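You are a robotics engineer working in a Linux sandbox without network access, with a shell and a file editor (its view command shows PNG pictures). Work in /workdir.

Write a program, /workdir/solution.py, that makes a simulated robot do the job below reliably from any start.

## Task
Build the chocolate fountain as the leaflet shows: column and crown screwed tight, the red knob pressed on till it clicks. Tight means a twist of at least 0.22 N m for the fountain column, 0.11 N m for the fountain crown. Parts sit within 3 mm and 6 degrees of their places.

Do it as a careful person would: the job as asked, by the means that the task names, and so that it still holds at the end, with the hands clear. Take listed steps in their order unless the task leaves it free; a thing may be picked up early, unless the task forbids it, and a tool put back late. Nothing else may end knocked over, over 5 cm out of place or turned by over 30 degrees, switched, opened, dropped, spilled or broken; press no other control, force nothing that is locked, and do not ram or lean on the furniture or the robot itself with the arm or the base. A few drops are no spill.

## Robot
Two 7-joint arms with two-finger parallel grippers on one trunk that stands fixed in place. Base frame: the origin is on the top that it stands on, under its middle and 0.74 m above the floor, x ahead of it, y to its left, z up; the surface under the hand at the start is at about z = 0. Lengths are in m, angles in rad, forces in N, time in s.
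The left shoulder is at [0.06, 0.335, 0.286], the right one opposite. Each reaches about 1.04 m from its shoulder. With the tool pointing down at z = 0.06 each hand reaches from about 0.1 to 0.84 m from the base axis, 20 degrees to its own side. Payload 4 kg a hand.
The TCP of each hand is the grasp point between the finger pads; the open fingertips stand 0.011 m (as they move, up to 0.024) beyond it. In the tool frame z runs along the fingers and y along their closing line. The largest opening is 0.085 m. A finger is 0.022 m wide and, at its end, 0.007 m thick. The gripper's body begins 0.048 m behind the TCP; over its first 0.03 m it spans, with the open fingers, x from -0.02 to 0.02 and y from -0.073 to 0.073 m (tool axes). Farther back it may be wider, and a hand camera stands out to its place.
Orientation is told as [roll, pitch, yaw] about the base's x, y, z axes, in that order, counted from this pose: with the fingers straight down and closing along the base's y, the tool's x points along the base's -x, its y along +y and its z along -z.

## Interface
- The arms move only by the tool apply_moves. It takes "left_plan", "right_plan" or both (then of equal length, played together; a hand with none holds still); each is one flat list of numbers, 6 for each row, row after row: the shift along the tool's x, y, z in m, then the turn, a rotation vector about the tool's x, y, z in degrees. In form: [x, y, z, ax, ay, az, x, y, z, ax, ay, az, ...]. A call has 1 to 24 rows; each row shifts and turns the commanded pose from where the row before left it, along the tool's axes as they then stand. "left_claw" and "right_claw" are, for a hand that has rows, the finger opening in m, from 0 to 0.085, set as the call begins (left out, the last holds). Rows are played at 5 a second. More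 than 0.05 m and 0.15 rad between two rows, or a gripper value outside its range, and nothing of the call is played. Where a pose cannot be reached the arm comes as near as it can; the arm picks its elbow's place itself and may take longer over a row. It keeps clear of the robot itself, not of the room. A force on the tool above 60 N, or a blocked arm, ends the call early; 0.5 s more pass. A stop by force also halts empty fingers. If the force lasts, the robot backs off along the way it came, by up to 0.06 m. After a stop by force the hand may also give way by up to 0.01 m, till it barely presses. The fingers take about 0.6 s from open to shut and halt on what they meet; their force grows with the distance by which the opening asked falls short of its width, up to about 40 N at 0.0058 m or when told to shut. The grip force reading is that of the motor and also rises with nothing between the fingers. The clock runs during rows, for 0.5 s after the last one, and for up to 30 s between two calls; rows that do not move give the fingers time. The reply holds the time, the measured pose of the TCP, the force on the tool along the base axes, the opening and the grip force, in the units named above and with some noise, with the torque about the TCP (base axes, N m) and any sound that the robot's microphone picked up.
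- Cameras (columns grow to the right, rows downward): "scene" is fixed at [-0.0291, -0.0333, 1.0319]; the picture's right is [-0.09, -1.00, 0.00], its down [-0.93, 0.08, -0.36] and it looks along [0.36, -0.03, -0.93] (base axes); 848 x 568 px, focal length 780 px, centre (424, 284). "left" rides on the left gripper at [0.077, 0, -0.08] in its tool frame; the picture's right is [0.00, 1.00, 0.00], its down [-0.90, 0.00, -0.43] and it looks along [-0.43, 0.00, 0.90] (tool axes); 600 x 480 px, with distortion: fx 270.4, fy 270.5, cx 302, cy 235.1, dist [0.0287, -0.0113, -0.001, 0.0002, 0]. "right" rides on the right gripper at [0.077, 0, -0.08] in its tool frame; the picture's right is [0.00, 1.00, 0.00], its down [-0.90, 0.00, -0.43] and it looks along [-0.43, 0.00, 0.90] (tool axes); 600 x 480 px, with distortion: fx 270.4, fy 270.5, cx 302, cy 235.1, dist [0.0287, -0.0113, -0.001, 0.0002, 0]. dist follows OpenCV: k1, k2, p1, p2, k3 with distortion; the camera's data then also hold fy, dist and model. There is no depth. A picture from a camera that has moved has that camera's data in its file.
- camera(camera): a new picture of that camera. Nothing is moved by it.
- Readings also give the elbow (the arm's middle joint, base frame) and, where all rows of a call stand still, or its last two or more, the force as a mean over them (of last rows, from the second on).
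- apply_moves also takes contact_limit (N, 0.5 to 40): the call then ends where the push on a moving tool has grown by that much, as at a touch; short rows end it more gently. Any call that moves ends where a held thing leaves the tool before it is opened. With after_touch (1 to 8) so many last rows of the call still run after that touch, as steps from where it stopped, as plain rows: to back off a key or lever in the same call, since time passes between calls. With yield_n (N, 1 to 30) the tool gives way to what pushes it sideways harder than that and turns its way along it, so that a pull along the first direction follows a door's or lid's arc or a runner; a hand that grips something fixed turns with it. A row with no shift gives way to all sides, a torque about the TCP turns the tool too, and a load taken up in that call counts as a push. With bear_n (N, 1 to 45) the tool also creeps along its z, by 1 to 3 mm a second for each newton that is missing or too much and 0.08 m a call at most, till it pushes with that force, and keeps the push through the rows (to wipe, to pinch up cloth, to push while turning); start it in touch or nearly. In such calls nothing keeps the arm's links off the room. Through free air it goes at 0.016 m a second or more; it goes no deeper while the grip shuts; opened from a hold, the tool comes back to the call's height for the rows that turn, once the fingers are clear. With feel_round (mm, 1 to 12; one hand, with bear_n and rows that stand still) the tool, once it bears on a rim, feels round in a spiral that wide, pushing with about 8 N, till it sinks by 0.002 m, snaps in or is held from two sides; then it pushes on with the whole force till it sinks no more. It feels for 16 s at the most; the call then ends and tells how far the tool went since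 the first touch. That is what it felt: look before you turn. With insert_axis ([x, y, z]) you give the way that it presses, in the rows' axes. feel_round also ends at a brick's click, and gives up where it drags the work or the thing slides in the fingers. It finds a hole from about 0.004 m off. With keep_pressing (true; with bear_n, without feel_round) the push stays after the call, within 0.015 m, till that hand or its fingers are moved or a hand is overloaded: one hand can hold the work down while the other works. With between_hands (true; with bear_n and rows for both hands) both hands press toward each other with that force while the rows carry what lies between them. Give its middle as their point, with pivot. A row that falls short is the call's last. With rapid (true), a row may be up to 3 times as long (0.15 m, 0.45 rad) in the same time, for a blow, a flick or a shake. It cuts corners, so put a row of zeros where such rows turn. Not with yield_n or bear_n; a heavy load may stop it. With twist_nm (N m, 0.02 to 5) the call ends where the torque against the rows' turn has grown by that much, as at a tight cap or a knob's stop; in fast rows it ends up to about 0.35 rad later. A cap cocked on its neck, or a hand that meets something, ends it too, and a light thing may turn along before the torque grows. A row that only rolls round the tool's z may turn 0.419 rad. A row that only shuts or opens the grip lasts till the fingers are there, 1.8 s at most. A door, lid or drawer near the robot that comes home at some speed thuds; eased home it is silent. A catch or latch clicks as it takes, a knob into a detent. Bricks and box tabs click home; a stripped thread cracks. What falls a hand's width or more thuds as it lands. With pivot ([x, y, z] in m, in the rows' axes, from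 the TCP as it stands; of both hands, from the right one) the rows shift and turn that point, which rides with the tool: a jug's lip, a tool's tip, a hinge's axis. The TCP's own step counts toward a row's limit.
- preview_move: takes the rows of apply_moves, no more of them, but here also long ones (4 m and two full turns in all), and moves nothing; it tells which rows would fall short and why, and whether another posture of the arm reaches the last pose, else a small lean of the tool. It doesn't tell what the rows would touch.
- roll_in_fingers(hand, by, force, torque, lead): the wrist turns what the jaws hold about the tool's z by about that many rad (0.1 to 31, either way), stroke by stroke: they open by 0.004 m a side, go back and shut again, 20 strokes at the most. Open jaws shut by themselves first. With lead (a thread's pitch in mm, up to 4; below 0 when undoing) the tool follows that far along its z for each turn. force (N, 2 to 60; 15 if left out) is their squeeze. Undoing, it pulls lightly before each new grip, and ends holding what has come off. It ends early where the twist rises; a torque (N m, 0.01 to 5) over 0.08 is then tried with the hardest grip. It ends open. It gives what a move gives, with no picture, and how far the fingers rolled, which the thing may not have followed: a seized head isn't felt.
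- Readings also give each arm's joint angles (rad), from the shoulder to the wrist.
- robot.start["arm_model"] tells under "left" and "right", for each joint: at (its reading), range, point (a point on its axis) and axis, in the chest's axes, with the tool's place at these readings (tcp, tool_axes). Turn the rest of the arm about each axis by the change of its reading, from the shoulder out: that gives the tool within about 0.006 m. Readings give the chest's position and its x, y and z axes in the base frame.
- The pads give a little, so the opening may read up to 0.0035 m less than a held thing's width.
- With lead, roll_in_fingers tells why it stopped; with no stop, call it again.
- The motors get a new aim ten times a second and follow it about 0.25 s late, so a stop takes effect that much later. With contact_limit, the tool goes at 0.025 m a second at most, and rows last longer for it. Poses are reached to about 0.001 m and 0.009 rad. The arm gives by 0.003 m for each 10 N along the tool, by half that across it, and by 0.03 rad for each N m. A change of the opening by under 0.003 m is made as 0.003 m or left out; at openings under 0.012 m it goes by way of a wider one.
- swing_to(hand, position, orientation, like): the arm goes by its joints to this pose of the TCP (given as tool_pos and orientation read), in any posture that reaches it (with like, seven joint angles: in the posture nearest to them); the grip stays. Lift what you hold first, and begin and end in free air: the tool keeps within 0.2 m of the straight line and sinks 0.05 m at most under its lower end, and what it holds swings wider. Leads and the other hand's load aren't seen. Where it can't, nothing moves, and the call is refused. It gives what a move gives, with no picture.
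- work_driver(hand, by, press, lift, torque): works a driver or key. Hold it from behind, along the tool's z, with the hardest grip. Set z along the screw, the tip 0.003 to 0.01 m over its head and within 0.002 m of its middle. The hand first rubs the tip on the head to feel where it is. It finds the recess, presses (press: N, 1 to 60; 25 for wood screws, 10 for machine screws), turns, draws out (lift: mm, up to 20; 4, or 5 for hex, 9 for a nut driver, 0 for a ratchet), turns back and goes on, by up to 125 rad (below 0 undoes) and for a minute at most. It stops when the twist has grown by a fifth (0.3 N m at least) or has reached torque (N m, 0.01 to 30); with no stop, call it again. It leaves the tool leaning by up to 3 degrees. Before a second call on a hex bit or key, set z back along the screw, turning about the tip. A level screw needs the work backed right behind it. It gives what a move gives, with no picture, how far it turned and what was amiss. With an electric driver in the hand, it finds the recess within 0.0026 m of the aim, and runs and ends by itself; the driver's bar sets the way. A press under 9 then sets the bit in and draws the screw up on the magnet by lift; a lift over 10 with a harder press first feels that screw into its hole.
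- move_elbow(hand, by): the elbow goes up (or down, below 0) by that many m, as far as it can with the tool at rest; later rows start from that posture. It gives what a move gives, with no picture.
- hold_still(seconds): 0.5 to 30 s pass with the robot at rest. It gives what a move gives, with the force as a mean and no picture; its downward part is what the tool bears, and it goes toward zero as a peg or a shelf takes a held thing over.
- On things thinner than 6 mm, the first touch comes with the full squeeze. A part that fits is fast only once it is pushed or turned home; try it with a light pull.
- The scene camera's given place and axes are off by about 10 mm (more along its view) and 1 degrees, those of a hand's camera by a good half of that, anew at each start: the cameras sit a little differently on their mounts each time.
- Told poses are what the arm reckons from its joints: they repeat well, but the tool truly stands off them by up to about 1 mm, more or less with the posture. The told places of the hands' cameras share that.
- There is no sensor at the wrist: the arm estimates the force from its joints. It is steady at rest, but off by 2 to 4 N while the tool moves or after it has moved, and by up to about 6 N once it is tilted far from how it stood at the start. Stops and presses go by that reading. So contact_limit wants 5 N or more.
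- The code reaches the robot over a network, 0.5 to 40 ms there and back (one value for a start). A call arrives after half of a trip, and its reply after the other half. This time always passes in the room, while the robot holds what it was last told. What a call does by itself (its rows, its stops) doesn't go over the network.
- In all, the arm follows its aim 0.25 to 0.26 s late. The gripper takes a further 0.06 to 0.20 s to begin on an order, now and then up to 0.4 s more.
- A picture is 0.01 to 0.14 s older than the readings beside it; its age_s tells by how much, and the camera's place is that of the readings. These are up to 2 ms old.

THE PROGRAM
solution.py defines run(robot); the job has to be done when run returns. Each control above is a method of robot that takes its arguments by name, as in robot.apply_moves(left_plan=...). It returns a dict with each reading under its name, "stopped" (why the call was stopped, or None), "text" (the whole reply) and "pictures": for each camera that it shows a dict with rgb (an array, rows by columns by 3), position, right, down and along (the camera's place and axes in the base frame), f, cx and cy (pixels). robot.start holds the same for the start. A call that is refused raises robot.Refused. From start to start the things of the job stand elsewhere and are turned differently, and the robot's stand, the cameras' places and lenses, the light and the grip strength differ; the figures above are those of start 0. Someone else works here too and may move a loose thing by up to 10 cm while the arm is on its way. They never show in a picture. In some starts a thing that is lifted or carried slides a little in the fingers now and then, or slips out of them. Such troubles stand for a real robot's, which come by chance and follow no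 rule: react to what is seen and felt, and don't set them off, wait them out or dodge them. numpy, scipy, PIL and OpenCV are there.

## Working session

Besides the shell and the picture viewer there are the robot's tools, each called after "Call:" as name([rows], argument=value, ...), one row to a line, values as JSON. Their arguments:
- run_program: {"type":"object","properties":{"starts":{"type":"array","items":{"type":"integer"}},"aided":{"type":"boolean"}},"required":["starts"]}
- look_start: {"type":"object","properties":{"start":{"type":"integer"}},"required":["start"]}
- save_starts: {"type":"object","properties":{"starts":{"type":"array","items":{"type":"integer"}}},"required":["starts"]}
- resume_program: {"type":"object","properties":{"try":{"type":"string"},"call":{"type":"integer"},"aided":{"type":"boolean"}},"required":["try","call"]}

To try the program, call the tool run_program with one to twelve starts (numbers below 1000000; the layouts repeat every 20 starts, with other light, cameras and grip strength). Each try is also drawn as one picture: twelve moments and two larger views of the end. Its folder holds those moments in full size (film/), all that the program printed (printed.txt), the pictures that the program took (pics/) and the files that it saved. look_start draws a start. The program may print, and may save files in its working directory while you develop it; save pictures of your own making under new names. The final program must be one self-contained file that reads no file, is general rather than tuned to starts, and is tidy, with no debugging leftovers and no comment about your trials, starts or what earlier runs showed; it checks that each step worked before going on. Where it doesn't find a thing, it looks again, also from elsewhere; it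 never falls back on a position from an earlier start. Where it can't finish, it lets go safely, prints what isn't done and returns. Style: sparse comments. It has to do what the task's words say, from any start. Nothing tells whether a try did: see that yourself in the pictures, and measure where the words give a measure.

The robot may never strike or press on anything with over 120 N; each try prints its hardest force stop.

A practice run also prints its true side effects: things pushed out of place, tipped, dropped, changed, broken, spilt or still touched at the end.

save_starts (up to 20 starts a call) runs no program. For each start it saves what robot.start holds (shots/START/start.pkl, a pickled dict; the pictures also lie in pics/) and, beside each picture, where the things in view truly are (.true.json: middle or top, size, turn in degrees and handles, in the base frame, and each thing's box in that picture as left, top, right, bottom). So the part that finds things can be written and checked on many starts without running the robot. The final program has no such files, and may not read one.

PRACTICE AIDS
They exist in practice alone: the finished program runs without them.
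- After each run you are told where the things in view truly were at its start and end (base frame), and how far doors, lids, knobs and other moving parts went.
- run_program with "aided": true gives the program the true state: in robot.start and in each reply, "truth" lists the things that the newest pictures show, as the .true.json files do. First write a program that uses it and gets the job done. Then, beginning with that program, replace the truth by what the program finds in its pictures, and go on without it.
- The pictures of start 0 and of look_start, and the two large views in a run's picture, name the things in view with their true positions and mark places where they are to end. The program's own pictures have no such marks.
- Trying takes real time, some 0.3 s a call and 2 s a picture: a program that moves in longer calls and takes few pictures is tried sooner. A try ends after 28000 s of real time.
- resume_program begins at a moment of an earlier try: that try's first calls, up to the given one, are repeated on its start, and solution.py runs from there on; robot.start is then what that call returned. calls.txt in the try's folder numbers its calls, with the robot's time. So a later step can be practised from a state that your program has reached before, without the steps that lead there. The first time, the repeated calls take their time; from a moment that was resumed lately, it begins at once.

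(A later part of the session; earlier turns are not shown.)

```bash
cd /workdir; head -12 runs/003_start0/printed.txt | cut -c1-170; ls runs/003_start0; python3 -c "
import pickle,numpy as np
from scipy.spatial.transform import Rotation as R
L=pickle.load(open('runs/003_start0/log.pkl','rb'))
print(L[0][1].keys())
for h,d in L:
    P=d['pictures'][h]
    Rt=R.from_euler('xyz',d[h+'_orientation']).as_matrix()@np.diag([-1,1,-1])
    print(h,d[h+'_elbow'],d[h+'_joint angles'],np.round(Rt.T@(P['position']-d[h+'_tool_pos']),4),np.round(Rt.T@P['along'],3),np.round(Rt.T@P['right'],3))
"
```

```text
 left t 2.9 [0.2166, 0.1905, 0.2836] [0.0, -0.005, 0.002] F [1.7, 1.7, -0.2] T [-0.25, 0.29, -0.08] w 0.0852 0.1 None
 left t 5.2 [0.3122, 0.189, 0.3176] [-0.002, 0.347, -0.005] F [2.4, -1.3, 1.2] T [0.22, 0.15, -0.17] w 0.0852 0.1 None
 left t 7.2 [0.3874, 0.1902, 0.2802] [0.005, 0.614, 0.0] F [1.6, -2.5, 2.1] T [0.16, -0.21, -0.36] w 0.0852 0.0 None
 left t 10.1 [0.3266, 0.2237, 0.3183] [0.0, 0.342, -0.787] F [2.5, -0.7, 0.3] T [0.16, 0.23, -0.02] w 0.0852 0.1 None
STOP stopped in row 4 (left hand): the arm was blocked (upper arm on something outside); the commanded pose is now the measured one
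 left t 12.4 [0.3325, 0.2465, 0.3158] [0.012, 0.286, -1.035] F [-0.8, 0.5, 1.5] T [0.04, -0.16, 0.15] w 0.0852 0.1 stopped in row 4 (left hand): the arm was blocked (uppe
STOP stopped in row 2 (left hand): the arm was blocked (upper arm on something outside); the commanded pose is now the measured one
 left t 14.2 [0.3306, 0.2449, 0.3149] [0.012, 0.281, -1.047] F [1.0, 1.0, 1.2] T [-0.19, 0.2, 0.0] w 0.0852 0.1 stopped in row 2 (left hand): the arm was blocked (upper a
 left t 17.5 [0.3223, 0.1896, 0.279] [0.002, 0.349, 0.005] F [1.1, 0.1, 1.4] T [0.14, 0.15, 0.01] w 0.0852 0.0 None
 left t 20.1 [0.324, 0.1604, 0.3175] [-0.002, 0.349, 0.696] F [1.8, 1.5, -2.6] T [-0.16, 0.27, -0.05] w 0.0852 0.0 None
 left t 23.1 [0.3062, 0.1034, 0.3035] [0.349, 0.352, 0.0] F [3.4, 1.1, 1.0] T [-0.09, 0.52, 0.08] w 0.0852 0.1 None
STOP stopped in row 5 (left hand): the arm was blocked (upper arm on something outside); the commanded pose is now the measured one
calls.txt
film
film.png
log.pkl
pics
printed.txt
solution.py
dict_keys(['stopped', 'taken', 'truth', 'pictures'])Traceback (most recent call last):
  File "<string>", line 8, in <module>
    Rt=R.from_euler('xyz',d[h+'_orientation']).as_matrix()@np.diag([-1,1,-1])
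                          ~^^^^^^^^^^^^^^^^^^
KeyError: 'left_orientation'
```

View /workdir/runs/003_start0/film.png

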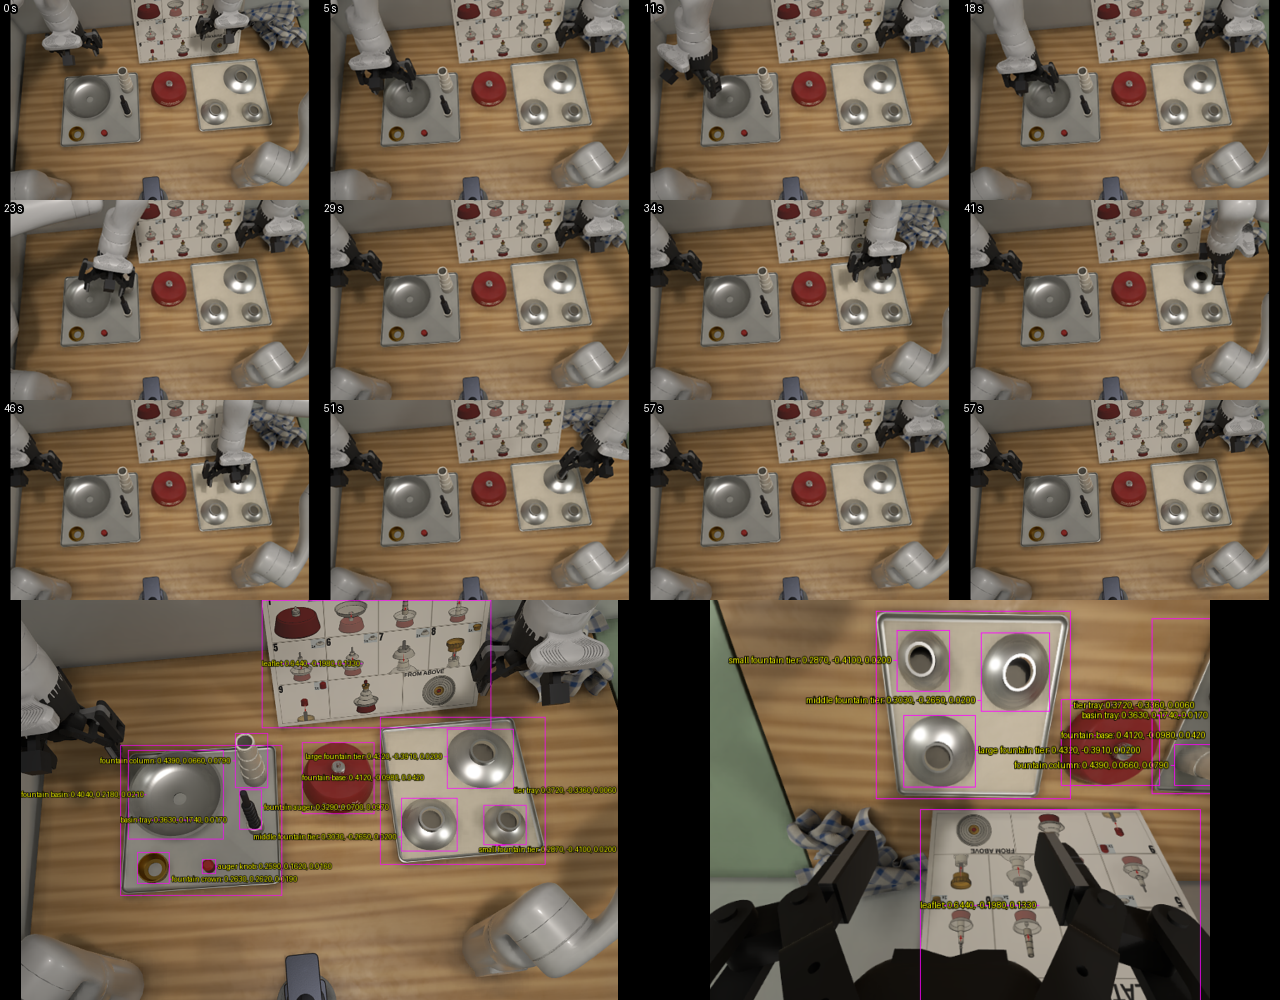

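```bash
cd /workdir; cat > ba0.py <<'EOF'
import pickle, numpy as np, cv2, time, sys
from scipy.spatial.transform import Rotation as Rot
from scipy.optimize import least_squares
def Kof(P): return np.array([[P['f'],0,P['cx']],[0,P.get('fy',P['f']),P['cy']],[0,0,1.]])
def pose(P):
    R=np.column_stack([P['right'],P['down'],P['along']]); u,_,v=np.linalg.svd(R)
    return np.array(P['position']),u@v
def feats(P):
    g=cv2.cvtColor(P['rgb'],cv2.COLOR_RGB2GRAY)
    m=np.full(g.shape,255,np.uint8); m[265:,:215]=0; m[265:,380:]=0; m[400:]=0
    kp,d=cv2.SIFT_create(contrastThreshold=0.01,enable_precise_upscale=True).detectAndCompute(g,m)
    pts=np.array([k.pt for k in kp],np.float32)
    n=cv2.undistortPoints(pts[:,None],Kof(P),np.array(P['dist']))[:,0]
    return np.c_[n,np.ones(len(n))],d
def calib(Ps,verbose=True):
    F=[feats(P) for P in Ps]; T=[pose(P) for P in Ps]
    I,J,A,B=[],[],[],[]
    bf=cv2.BFMatcher()
    for i in range(len(Ps)):
        for j in range(i):
            if np.linalg.norm(T[i][0]-T[j][0])<0.02: continue
            ms=[m for m,n in bf.knnMatch(F[i][1],F[j][1],k=2) if m.distance<0.75*n.distance]
            for m in ms: I.append(i);J.append(j);A.append(F[i][0][m.queryIdx]);B.append(F[j][0][m.trainIdx])
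    I,J,A,B=map(np.array,(I,J,A,B))
    C=np.array([t[0] for t in T]);R=np.array([t[1] for t in T])
    def res(x,k):
        Rr=R@Rot.from_rotvec(x[3:]).as_matrix(); c=C+R@x[:3]
        a=np.einsum('nij,nj->ni',Rr[I[k]],A[k]); b=np.einsum('nij,nj->ni',Rr[J[k]],B[k])
        t=c[J[k]]-c[I[k]]
        e=np.einsum('ni,ni->n',np.cross(a,b),t)
        la=np.einsum('nij,ni->nj',Rr[I[k]],np.cross(b,t))[:,:2]; lb=np.einsum('nij,ni->nj',Rr[J[k]],np.cross(t,a))[:,:2]
        return 270*e/np.sqrt((la**2).sum(1)+(lb**2).sum(1))
    x=np.zeros(6);k=np.ones(len(I),bool); al=k.copy()
    for s in (5,2,1,0.5,0.3):
        k=np.abs(res(x,al))<4*s
        o=least_squares(lambda x:res(x,k),x,loss='cauchy',f_scale=s,x_scale=0.01); x=o.x
    if verbose: print(len(I),k.sum(),np.median(np.abs(res(x,k))),(x[:3]*1000).round(2),np.degrees(x[3:]).round(3))
    return x
if __name__=='__main__':
    L=pickle.load(open('runs/003_start0/log.pkl','rb'))
    for h in ('left','right'):
        Ps=[d['pictures'][h] for hh,d in L if hh==h]
        print(h); t=time.time(); calib(Ps); print(time.time()-t)
        calib(Ps[::2]);calib(Ps[1::2]);calib(Ps[:5]);calib(Ps[5:])
EOF
python3 ba0.py; python3 - <<'EOF'
import pickle,re,ast,numpy as np
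from scipy.spatial.transform import Rotation as R
L=pickle.load(open('/workdir/runs/003_start0/log.pkl','rb'))
ls=[l for l in open('/workdir/runs/003_start0/printed.txt') if re.match(r' (left|right) t',l)]
for (h,d),l in zip(L,ls):
    v=[ast.literal_eval(x) for x in re.findall(r'\[[^\]]*\]',l)]
    P=d['pictures'][h]
    Rt=R.from_euler('xyz',v[1]).as_matrix()@np.diag([-1,1,-1])
    print(h,np.round(Rt.T@(P['position']-v[0]),4),np.round(Rt.T@P['along'],3),np.round(Rt.T@P['right'],3),P['age_s'])
EOF
```

```text
left
2620 1626 0.2786244007622471 [ 8.05 -8.3  -9.26] [-0.217  0.035  0.249]
1.1372594833374023
341 162 0.28048596862698294 [ 5.71 -8.26 -5.48] [-0.267  0.29   0.203]
869 602 0.2601189841203848 [ 7.   -7.22 -7.68] [-0.145  0.101 -0.121]
574 303 0.29539245547948206 [ 8.88 -2.92  7.52] [ 0.218 -0.201  0.315]
606 423 0.25221797877908 [  9.14  -8.15 -11.96] [-0.171 -0.054  0.37 ]
right
1732 855 0.3559387722546871 [ 3.76  5.31 -3.59] [ 0.228 -0.177 -0.429]
0.9929821491241455
291 132 0.31979196082667605 [ 3.46  5.19 -1.34] [ 0.186 -0.106 -0.463]
440 246 0.29940138692048107 [ 5.01  5.73 -5.32] [ 0.299 -0.338 -0.151]
412 168 0.40028549073921815 [  1.13  -4.89 -19.96] [-0.742  0.48   1.131]
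336 195 0.26309181514883206 [ 4.9   5.28 -6.84] [ 0.287 -0.356 -0.226]
left [ 0.0757  0.0002 -0.081 ] [-0.424 -0.003  0.906] [-0.002  1.     0.002] 0.021
left [ 0.077   0.0003 -0.0812] [-0.431 -0.002  0.903] [-0.001  1.     0.001] 0.037
left [ 0.0773 -0.0002 -0.0806] [-0.432 -0.002  0.902] [-0.001  1.     0.002] 0.042
left [ 0.0764  0.0003 -0.0808] [-0.428 -0.002  0.904] [-0.002  1.     0.002] 0.022
left [ 0.0771 -0.0004 -0.0802] [-0.433 -0.003  0.901] [-0.005  1.     0.   ] 0.024
left [ 0.0771  0.0005 -0.0808] [-0.431 -0.001  0.902] [-0.002  1.     0.001] 0.036
left [ 0.0764  0.0005 -0.0806] [-0.429 -0.002  0.903] [-0.004  1.     0.001] 0.03
left [ 0.0775 -0.0005 -0.0808] [-0.429 -0.002  0.903] [-0.003  1.     0.001] 0.036
left [ 0.077   0.0006 -0.0806] [-0.431 -0.003  0.902] [-0.001  1.     0.002] 0.019
left [ 0.0765  0.0004 -0.0808] [-0.43  -0.003  0.903] [-0.003  1.     0.002] 0.029
right [ 0.0775 -0.0008 -0.0797] [-0.429 -0.     0.903] [-0.  1.  0.] 0.046
right [ 0.0775 -0.0009 -0.079 ] [-0.433 -0.003  0.901] [-0.003  1.     0.002] 0.039
right [ 0.0778 -0.0006 -0.0789] [-0.436 -0.003  0.9  ] [-0.002  1.     0.003] 0.021
right [ 0.077  -0.     -0.0794] [-0.426 -0.     0.905] [-0.005  1.    -0.002] 0.027
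right [ 0.0763  0.0006 -0.0801] [-0.424 -0.     0.906] [-0.003  1.    -0.001] 0.043
right [ 0.0774 -0.0003 -0.0799] [-0.428  0.001  0.904] [-0.001  1.    -0.002] 0.025
right [ 0.0775 -0.0016 -0.0791] [-0.432 -0.     0.902] [0.001 1.    0.001] 0.042
right [ 0.076  -0.0011 -0.0793] [-0.429 -0.002  0.903] [0.003 1.    0.003] 0.025
right [ 0.077  -0.0009 -0.0795] [-0.43  -0.005  0.903] [-0.003  1.     0.004] 0.014
right [ 0.0768 -0.0007 -0.0789] [-0.43  -0.002  0.903] [-0.002  1.     0.001] 0.017
```

```bash
cd /workdir; cat > ortho.py <<'EOF'
import pickle, numpy as np, cv2
from ba0 import Kof,pose
def ortho(P,z=0,xr=(-0.1,0.9),yr=(-0.8,0.8),s=0.004):
    xs=np.arange(xr[1],xr[0],-s); ys=np.arange(yr[1],yr[0],-s)
    X,Y=np.meshgrid(xs,ys,indexing='ij'); c,R=pose(P)
    q=(np.stack([X,Y,np.full_like(X,z)],-1)-c)@R
    u=q[...,0]/q[...,2]*P['f']+P['cx']; v=q[...,1]/q[...,2]*P['f']+P['cy']; u[q[...,2]<0]=-9
    return cv2.remap(P['rgb'][...,::-1].copy(),u.astype('f4'),v.astype('f4'),cv2.INTER_LINEAR)
if __name__=='__main__':
    ims=[]
    for i in range(20):
        d=pickle.load(open(f'shots/{i}/start.pkl','rb'))
        im=ortho(d['pictures']['left'],xr=(0.1,0.85),yr=(0,0.8),s=0.0025)
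        for y in (0.4,0.5,0.6,0.7): cv2.line(im,(int((0.8-y)/0.0025),0),(int((0.8-y)/0.0025),400),(0,255,0),1); cv2.putText(im,str(y),(int((0.8-y)/0.0025),290),0,0.35,(0,255,255),1)
        cv2.putText(im,str(i),(5,20),0,0.7,(0,255,255),2); ims.append(im)
        print(i,d['left_elbow'],d['left_joint angles'],d['right_elbow'],d['right_joint angles'])
    cv2.imwrite('v/a.png',np.vstack([np.hstack(ims[i:i+5]) for i in range(0,20,5)]))
EOF
python3 ortho.py
```

```text
0 [0.1719, 0.341, 0.6911] [-0.037, 0.279, -0.588, 1.564, 0.157, 1.347, 2.571] [0.2531, -0.4689, 0.6338] [-0.583, 0.613, -1.244, 1.595, 0.59, 1.363, 2.412]
1 [0.2481, 0.407, 0.6542] [-0.347, 0.517, -0.946, 1.471, 0.421, 1.367, 2.52] [0.2041, -0.357, 0.68] [-0.138, 0.367, -0.768, 1.655, 0.265, 1.23, 2.457]
2 [0.1921, 0.526, 0.6339] [-0.927, 0.611, -1.471, 1.752, 0.623, 1.365, 2.473] [0.1449, -0.297, 0.6969] [0.431, 0.222, -0.309, 1.545, 0.068, 1.384, 2.395]
3 [0.1759, 0.2731, 0.686] [0.525, 0.298, 1.049, 1.522, -0.26, 1.468, -2.611] [0.1561, -0.267, 0.691] [0.632, 0.279, -0.145, 1.417, 0.04, 1.449, 2.365]
4 [0.132, 0.3339, 0.7001] [0.031, 0.178, -0.391, 1.522, 0.068, 1.456, 2.714] [0.181, -0.3371, 0.6892] [-0.002, 0.3, -0.625, 1.388, 0.175, 1.508, 2.529]
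5 [0.178, 0.342, 0.6901] [-0.047, 0.295, -0.665, 1.391, 0.18, 1.517, 2.534] [0.248, -0.4709, 0.6349] [-0.6, 0.606, -1.365, 1.442, 0.59, 1.56, 2.414]
6 [0.2211, 0.2522, 0.667] [0.503, 0.426, 1.162, 1.396, -0.389, 1.567, -2.515] [0.1541, -0.277, 0.6931] [0.569, 0.262, -0.209, 1.415, 0.054, 1.47, 2.365]
7 [0.1431, 0.3571, 0.6971] [-0.23, 0.218, -0.698, 1.63, 0.143, 1.346, 2.653] [0.2101, -0.3341, 0.679] [0.021, 0.374, -0.625, 1.587, 0.227, 1.255, 2.457]
8 [0.2219, 0.3301, 0.674] [0.042, 0.405, -0.632, 1.59, 0.25, 1.229, 2.423] [0.2271, -0.2082, 0.652] [0.675, 0.501, 1.138, 1.553, -0.459, 1.382, -2.639]
9 [0.1809, 0.3541, 0.688] [-0.138, 0.305, -0.737, 1.553, 0.209, 1.363, 2.522] [0.121, -0.3241, 0.7019] [0.201, 0.152, -0.494, 1.534, 0.073, 1.471, 2.443]
10 [0.2129, 0.288, 0.6761] [0.305, 0.391, -0.363, 1.395, 0.138, 1.381, 2.471] [0.2137, -0.5351, 0.6191] [-0.88, 0.67, -1.595, 1.632, 0.67, 1.538, 2.395]
11 [0.211, 0.5201, 0.63] [2.203, -0.628, 1.225, 1.684, 0.59, 1.677, 2.162] [0.1509, -0.28, 0.6938] [0.557, 0.253, -0.215, 1.417, 0.052, 1.477, 2.372]
12 [0.1961, 0.4699, 0.659] [-0.749, 0.496, -1.232, 1.658, 0.48, 1.333, 2.58] [0.158, -0.272, 0.6908] [0.583, 0.278, -0.19, 1.518, 0.054, 1.351, 2.365]
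13 [0.185, 0.4582, 0.6672] [-0.731, 0.452, -1.515, 1.597, 0.452, 1.524, 2.34] [0.2299, -0.308, 0.6699] [0.166, 0.428, -0.534, 1.527, 0.225, 1.248, 2.41]
14 [0.206, 0.4351, 0.666] [-0.567, 0.456, -1.286, 1.724, 0.45, 1.307, 2.325] [0.2091, -0.3571, 0.679] [-0.136, 0.377, -0.763, 1.67, 0.272, 1.208, 2.447]
15 [0.188, 0.5149, 0.6419] [-0.913, 0.578, -1.546, 1.569, 0.578, 1.559, 2.501] [0.2199, -0.2759, 0.6709] [0.36, 0.417, -0.328, 1.386, 0.134, 1.36, 2.454]
16 [0.1559, 0.3559, 0.6949] [-0.19, 0.248, -0.698, 1.621, 0.162, 1.33, 2.609] [0.189, -0.3459, 0.6859] [-0.07, 0.323, -0.716, 1.449, 0.213, 1.449, 2.494]
17 [0.172, 0.338, 0.6911] [-0.016, 0.279, -0.581, 1.506, 0.154, 1.401, 2.569] [0.248, -0.4641, 0.638] [-0.576, 0.595, -1.312, 1.459, 0.572, 1.522, 2.424]
18 [0.245, 0.417, 0.6529] [-0.4, 0.52, -0.963, 1.557, 0.44, 1.295, 2.522] [0.2061, -0.3321, 0.6801] [0.035, 0.363, -0.627, 1.517, 0.215, 1.33, 2.461]
19 [0.127, 0.3561, 0.7002] [-0.272, 0.182, -0.668, 1.721, 0.119, 1.279, 2.717] [0.1829, -0.3289, 0.688] [0.056, 0.305, -0.56, 1.391, 0.159, 1.491, 2.531]
```

View /workdir/v/a.png

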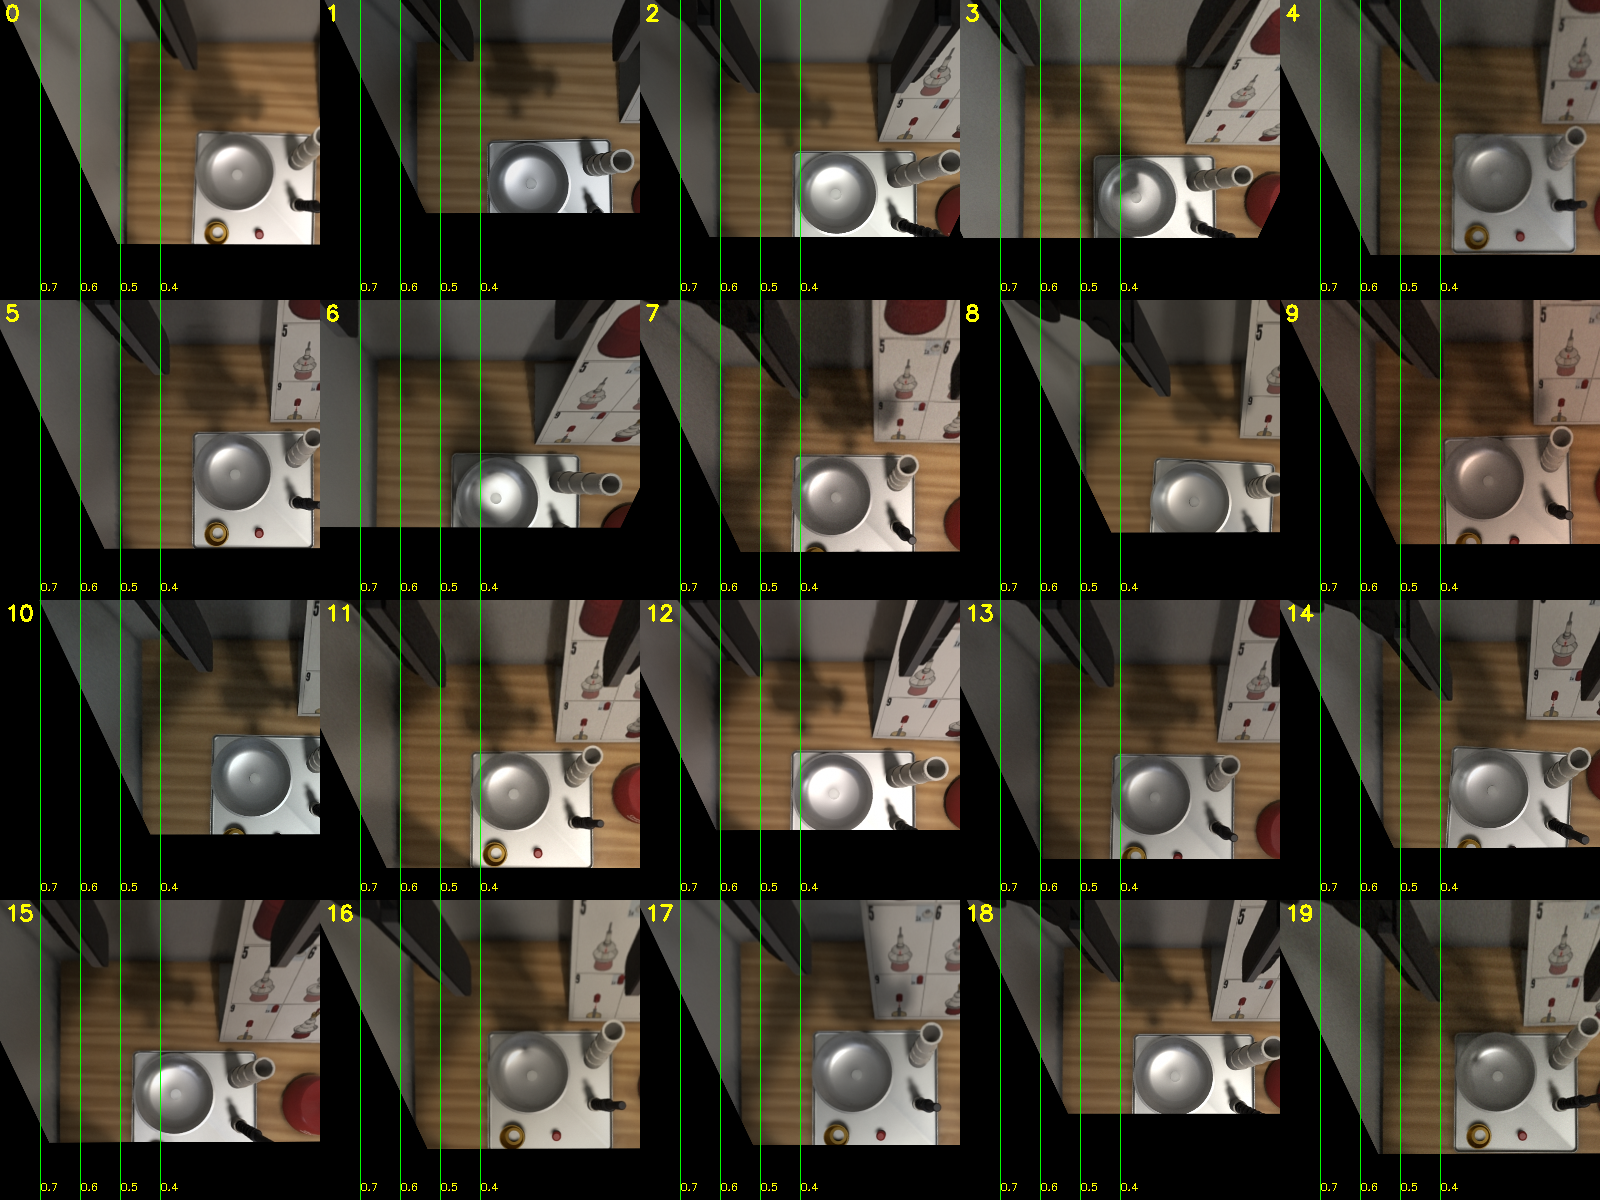

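```bash
cd /workdir; python3 -c "
import cv2, numpy as np, pickle
from ba0 import *
ims=[]
for f in ['runs/002_start0/pics/032_right.png','runs/002_start0/pics/047_left.png']:
    im=cv2.imread(f)[255:480,80:520].astype('f4')/255
    im=(im**0.55*255).astype('u1')
    ims.append(cv2.resize(im,None,fx=3.5,fy=3.5,interpolation=cv2.INTER_CUBIC))
cv2.imwrite('v/a.png',np.vstack(ims))
"
```

```text
(no output)
```

View /workdir/v/a.png

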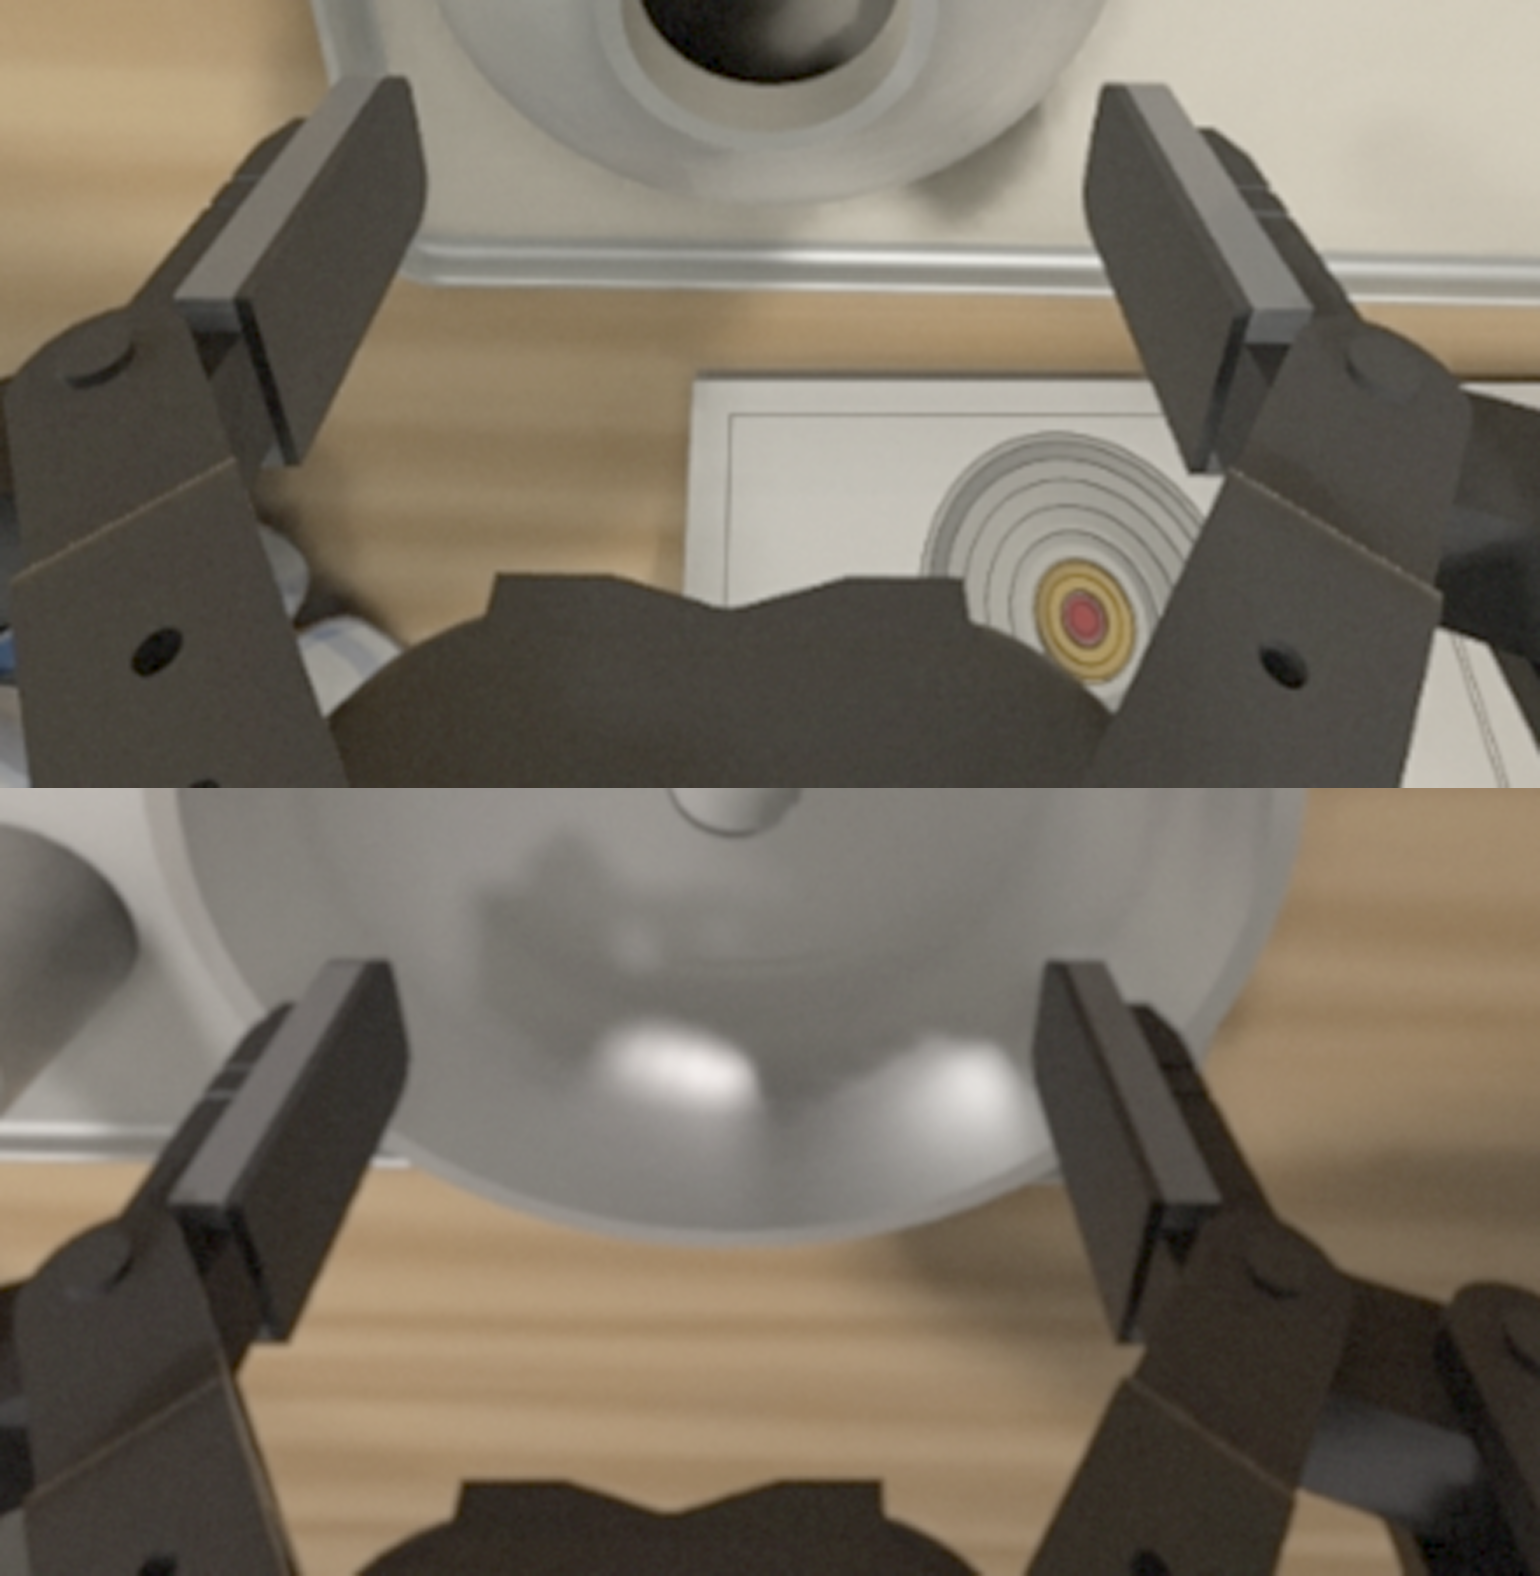

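```bash
cd /workdir; cat > fing.py <<'EOF'
import pickle, numpy as np, cv2, time
from scipy.spatial.transform import Rotation as Rot
from scipy.optimize import least_squares
from scipy.ndimage import map_coordinates
a=np.radians(25.5)
MR=np.array([[0,1,0],[-np.cos(a),0,-np.sin(a)],[-np.sin(a),0,np.cos(a)]]).T
MP=np.array([0.077,0,-0.08])
def proj(P,q):
    x,y=q[...,0]/q[...,2],q[...,1]/q[...,2]; k1,k2,p1,p2,k3=P['dist']; r=x*x+y*y; d=1+r*(k1+r*(k2+r*k3))
    return np.stack([P['f']*(x*d+2*p1*x*y+p2*(r+2*x*x))+P['cx'],P['fy']*(y*d+p1*(r+2*y*y)+2*p2*x*y)+P['cy']],-1)
def cam(P,x,X): return proj(P,(X-MP-x[:3])@(MR@Rot.from_rotvec(x[3:]).as_matrix()))
def model(m):
    zt,yi,yo,hw,px,pz,zb=m
    segs=[((hw,yo-0.001,zt),(hw,yi+0.0015,zt),5),((0.007,yi,zt),(-0.007,yi,zt),8),((-hw,yi,zt-0.005),(-hw,yi,zt-0.033),16),((hw,yo,zt-0.006),(hw,yo,zt-0.001),4),((px,0.016,pz),(px,0.0105,pz),8),((-hw,yi+0.0003,zb),(-hw,yi+0.002,zb),2)]
    X,T,S,K=[],[],[],[]
    for s in (1,-1):
        for k,(p,q,n) in enumerate(segs):
            p=np.array(p)*[1,s,1];q=np.array(q)*[1,s,1]
            for t in np.linspace(0,1,n): X.append(p+(q-p)*t);T.append((q-p)/np.linalg.norm(q-p));S.append(s);K.append(k)
    return map(np.array,(X,T,S,K))
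def geom(P,x,m):
    X,T,S,K=model(m); u=cam(P,x,X); t=cam(P,x,X+T*1e-4)-u; t/=np.linalg.norm(t,axis=1)[:,None]
    return X,u,np.c_[-t[:,1],t[:,0]]*S[:,None],K
def fit(P,m,use=(0,1,2,3),rot=None):
    g=cv2.cvtColor(P['rgb'],cv2.COLOR_RGB2GRAY).astype('f4')
    l=cv2.GaussianBlur(np.log(g+12),(0,0),1.5); gx=cv2.Sobel(l,cv2.CV_32F,1,0)/8; gy=cv2.Sobel(l,cv2.CV_32F,0,1)/8
    X,u,n,K=geom(P,np.zeros(6),m); k=K<4
    r=np.arange(-0.02,0.0201,0.001); G=np.stack(np.meshgrid(r,r,r),-1).reshape(-1,1,3)
    U=np.rint(proj(P,(X[k]-MP-G)@MR)).astype(int); U[...,1]=U[...,1].clip(0,479)
    sc=np.minimum(gx[U[...,1],U[...,0]]*n[k,0]+gy[U[...,1],U[...,0]]*n[k,1],0.1).mean(1)
    x=np.r_[G[sc.argmax(),0],0,0,0]
    if rot is not None: x[3:]=rot
    gs=cv2.GaussianBlur(g,(0,0),0.7)
    for w in (5,3,2):
        X,u,n,K=geom(P,x,m); s=np.arange(-w-.5,w+.6,0.25)
        q=u[:,None]+n[:,None]*s[:,None]
        pr=map_coordinates(gs,[q[...,1],q[...,0]],order=3,mode='nearest'); d=pr[:,2:]-pr[:,:-2]
        i=d[:,1:-1].argmax(1)+1; j=np.arange(len(i)); A,B,C=d[j,i-1],d[j,i],d[j,i+1]
        off=s[i+1]+0.25*np.clip((A-C)/(2*(A-2*B+C)-1e-9),-1,1)
        e=u+n*off[:,None]; ok=(B>1.5)&(u[:,1]<475); k=ok&np.isin(K,use)
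        f=lambda x:np.r_[((cam(P,x,X[k])-e[k])*n[k]).sum(1),(x[3:]-(0 if rot is None else rot))/(0.01 if rot is None else 1e-4)*0.3]
        x=least_squares(f,x,loss='soft_l1',f_scale=0.3,x_scale=0.01).x
    return x,e,n,K,ok,((cam(P,x,X)-e)*n).sum(1)
if __name__=='__main__':
    m=[0.011,0.0425,0.0495,0.011,0.0175,-0.048,-0.0265]
    out=[];ims=[]
    for i in range(20):
        d=pickle.load(open(f'shots/{i}/start.pkl','rb'))
        for h in ('left','right'):
            P=d['pictures'][h]; x,e,n,K,ok,r=fit(P,m); out.append(x)
            print(i,h,(x[:3]*1e3).round(1),np.degrees(x[3:]).round(2),[round(float(np.median(r[K==k])),2) for k in range(6)])
            if i<2:
                im=cv2.resize((255*(P['rgb'][...,::-1]/255)**0.6).astype('u1'),None,fx=3,fy=3,interpolation=cv2.INTER_CUBIC)
                for p,nn in zip(geom(P,x,m)[1],n): cv2.circle(im,tuple(np.rint(p*3+1).astype(int)),1,(0,255,0),-1); cv2.circle(im,tuple(np.rint((p+nn*3)*3+1).astype(int)),1,(0,0,255),-1)
                ims.append(im[750:,400:1400])
    out=np.array(out); print(out.mean(0)*1e3,out.std(0)*1e3)
    cv2.imwrite('v/a.png',np.vstack([np.hstack(ims[:2]),np.hstack(ims[2:])]))
EOF
python3 fing.py
```

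```text
0 left [  9.2   6.  -10.1] [ 2.87  0.58 -0.53] [1.09, -1.51, 0.4, -0.04, -0.24, -0.52]
0 right [ -6.3   2.9 -10.5] [ 3.53 -0.04 -0.53] [1.7, -0.67, 0.57, -0.29, 0.28, 1.76]
1 left [ 0.2 -4.9  1.6] [-0.43 -0.11 -0.07] [-1.61, 0.08, -0.04, -0.34, 0.22, 0.15]
1 right [-0.2 -4.5  2.5] [ 2.03  0.22 -0.38] [2.22, -0.42, 0.3, 0.03, 0.73, 1.5]
2 left [-1.1 -0.5 -2.5] [ 1.7  -0.4   0.15] [2.25, -0.15, 0.25, 0.33, -1.53, 1.69]
2 right [-8.2  0.3 11.5] [ 0.44 -0.69  0.45] [-0.3, 0.0, 0.01, 1.16, 1.54, 0.39]
3 left [ 3.7  2.7 -7.8] [ 0.05 -0.19  0.05] [1.41, -0.25, 0.06, -1.78, 1.44, 1.17]
3 right [-3.   5.   3.3] [2.37 0.59 0.31] [1.91, -0.63, 0.5, -0.08, 0.42, 1.81]
4 left [-5.6  5.2 -2.8] [ 1.75 -1.44  0.54] [2.25, -0.36, 0.2, 0.12, -1.16, 1.63]
4 right [-2.7  0.4 -6.8] [ 2.45  0.82 -0.65] [2.42, -0.49, 0.34, -0.05, -0.92, 1.57]
5 left [ 0.1 -8.4 -6.7] [-0.37  1.08 -0.61] [-1.91, 0.5, -0.09, -0.84, -0.53, -0.75]
5 right [-2.4 -1.8 -4.8] [ 0.77  1.07 -0.81] [0.57, -0.09, 0.01, 0.23, -0.39, 1.21]
6 left [-8.4 -5.9 14.4] [ 0.61  0.31 -0.5 ] [-0.22, -0.0, 0.03, -0.84, 1.98, 1.23]
6 right [-5.1 -4.3 -2. ] [ 1.22  0.85 -1.11] [2.27, -0.27, 0.15, 0.13, 0.12, 1.83]
7 left [-4.9  4.4 -5.8] [ 1.09 -1.35  0.17] [2.01, -0.37, 0.11, 0.03, 0.28, 2.2]
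7 right [-6.3 -2.5 -4.7] [ 1.86  0.72 -0.31] [2.04, -0.24, 0.11, -0.02, 0.2, 1.63]
8 left [ -1.3   0.5 -11.9] [3.23 0.08 0.58] [2.11, -0.54, 0.45, -0.29, 0.53, 1.71]
8 right [-0.1 -1.9  4.7] [ 1.9   1.5  -0.48] [2.04, -0.41, 0.15, -0.09, -0.17, 2.25]
9 left [-7.8  0.6  8.6] [ 1.33 -1.31  1.09] [2.24, -0.33, 0.05, -0.05, 0.5, 2.17]
9 right [-7.7 -0.1 -7.9] [ 2.69  0.58 -0.15] [1.68, -0.52, 0.65, -0.3, 2.38, 2.43]
10 left [-2.   3.4 -2. ] [ 2.11 -0.71  0.68] [1.31, -0.24, 0.03, -0.03, 0.01, 1.8]
10 right [-3.   0.5 -9.9] [ 3.6  -0.71 -0.09] [1.86, -0.6, 0.51, -0.49, 0.52, 1.72]
11 left [ 1.5 -3.2 -6. ] [ 1.56 -1.25  1.11] [1.39, -0.58, 0.14, 0.11, -0.35, 1.54]
11 right [-3.6  3.4  2. ] [ 2.73  0.74 -0.9 ] [1.99, -0.54, 0.44, -0.2, 2.22, 0.2]
12 left [-0.5 -4.1 -2.7] [ 2.76 -0.46  0.48] [1.46, -0.71, 0.48, -0.03, 0.51, 1.75]
12 right [-0.9  4.9  2.7] [ 2.88  0.24 -0.27] [1.99, -0.69, 0.54, -0.15, -0.14, 1.74]
13 left [-3.   3.8 -3.4] [ 1.58 -0.69  0.59] [2.27, -0.33, 0.09, 0.06, -1.57, 1.62]
13 right [-3.7 -1.8 -2. ] [ 2.41 -0.54  0.02] [2.33, -0.49, 0.43, -0.08, -1.05, 0.07]
14 left [-2.6 -2.9 -9. ] [ 4.03  1.14 -0.8 ] [1.56, -0.51, 0.21, -0.55, 0.48, 1.76]
14 right [ 3.3 -2.6  1.3] [ 1.42  0.5  -0.31] [0.7, -0.35, 0.19, 0.29, -0.19, 1.0]
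15 left [-2.9  1.7  1.4] [ 1.98 -0.86  0.56] [2.25, -0.35, 0.11, -0.05, -0.98, 2.24]
15 right [-1.5  0.3 -3.2] [ 2.19  0.27 -0.6 ] [2.28, -0.34, 0.37, 1.04, 0.97, 1.71]
16 left [-10.8  -3.    0.7] [ 2.62 -1.95  1.2 ] [1.38, -0.41, 0.12, -0.03, -0.46, 1.72]
16 right [ -2.7  -1.2 -10.9] [ 3.06  0.37 -0.55] [0.66, -0.32, 0.33, 0.27, -1.09, 2.06]
17 left [-5.9 -2.3  6.6] [ 1.97  0.22 -0.85] [0.76, -0.39, 0.04, -0.42, -2.61, 0.55]
17 right [-5.   0.2  3.8] [ 1.44  1.02 -1.1 ] [1.83, -0.38, 0.1, -0.1, -0.32, 1.91]
18 left [-4.2 -2.  -9.9] [ 2.23 -0.08  0.14] [2.17, -0.43, 0.51, -0.24, -0.4, 2.23]
18 right [-7.4  2.  10.7] [ 1.62  1.23 -1.17] [1.69, -0.39, 0.23, 0.51, 0.89, 1.63]
19 left [-6.4  0.1 -5.5] [ 3.43  0.82 -0.43] [1.87, -0.81, 0.46, -0.7, 0.14, 1.72]
19 right [-0.4  3.5 -8.1] [ 2.79  0.91 -0.99] [1.63, -0.56, 0.49, 0.05, 2.51, 1.32]
[-2.98766411 -0.1498473  -2.03097445 34.67594543  1.34194056 -2.63665426] [ 3.74404433  3.35027051  6.53822947 18.06623542 14.6587496  11.04409301]
```

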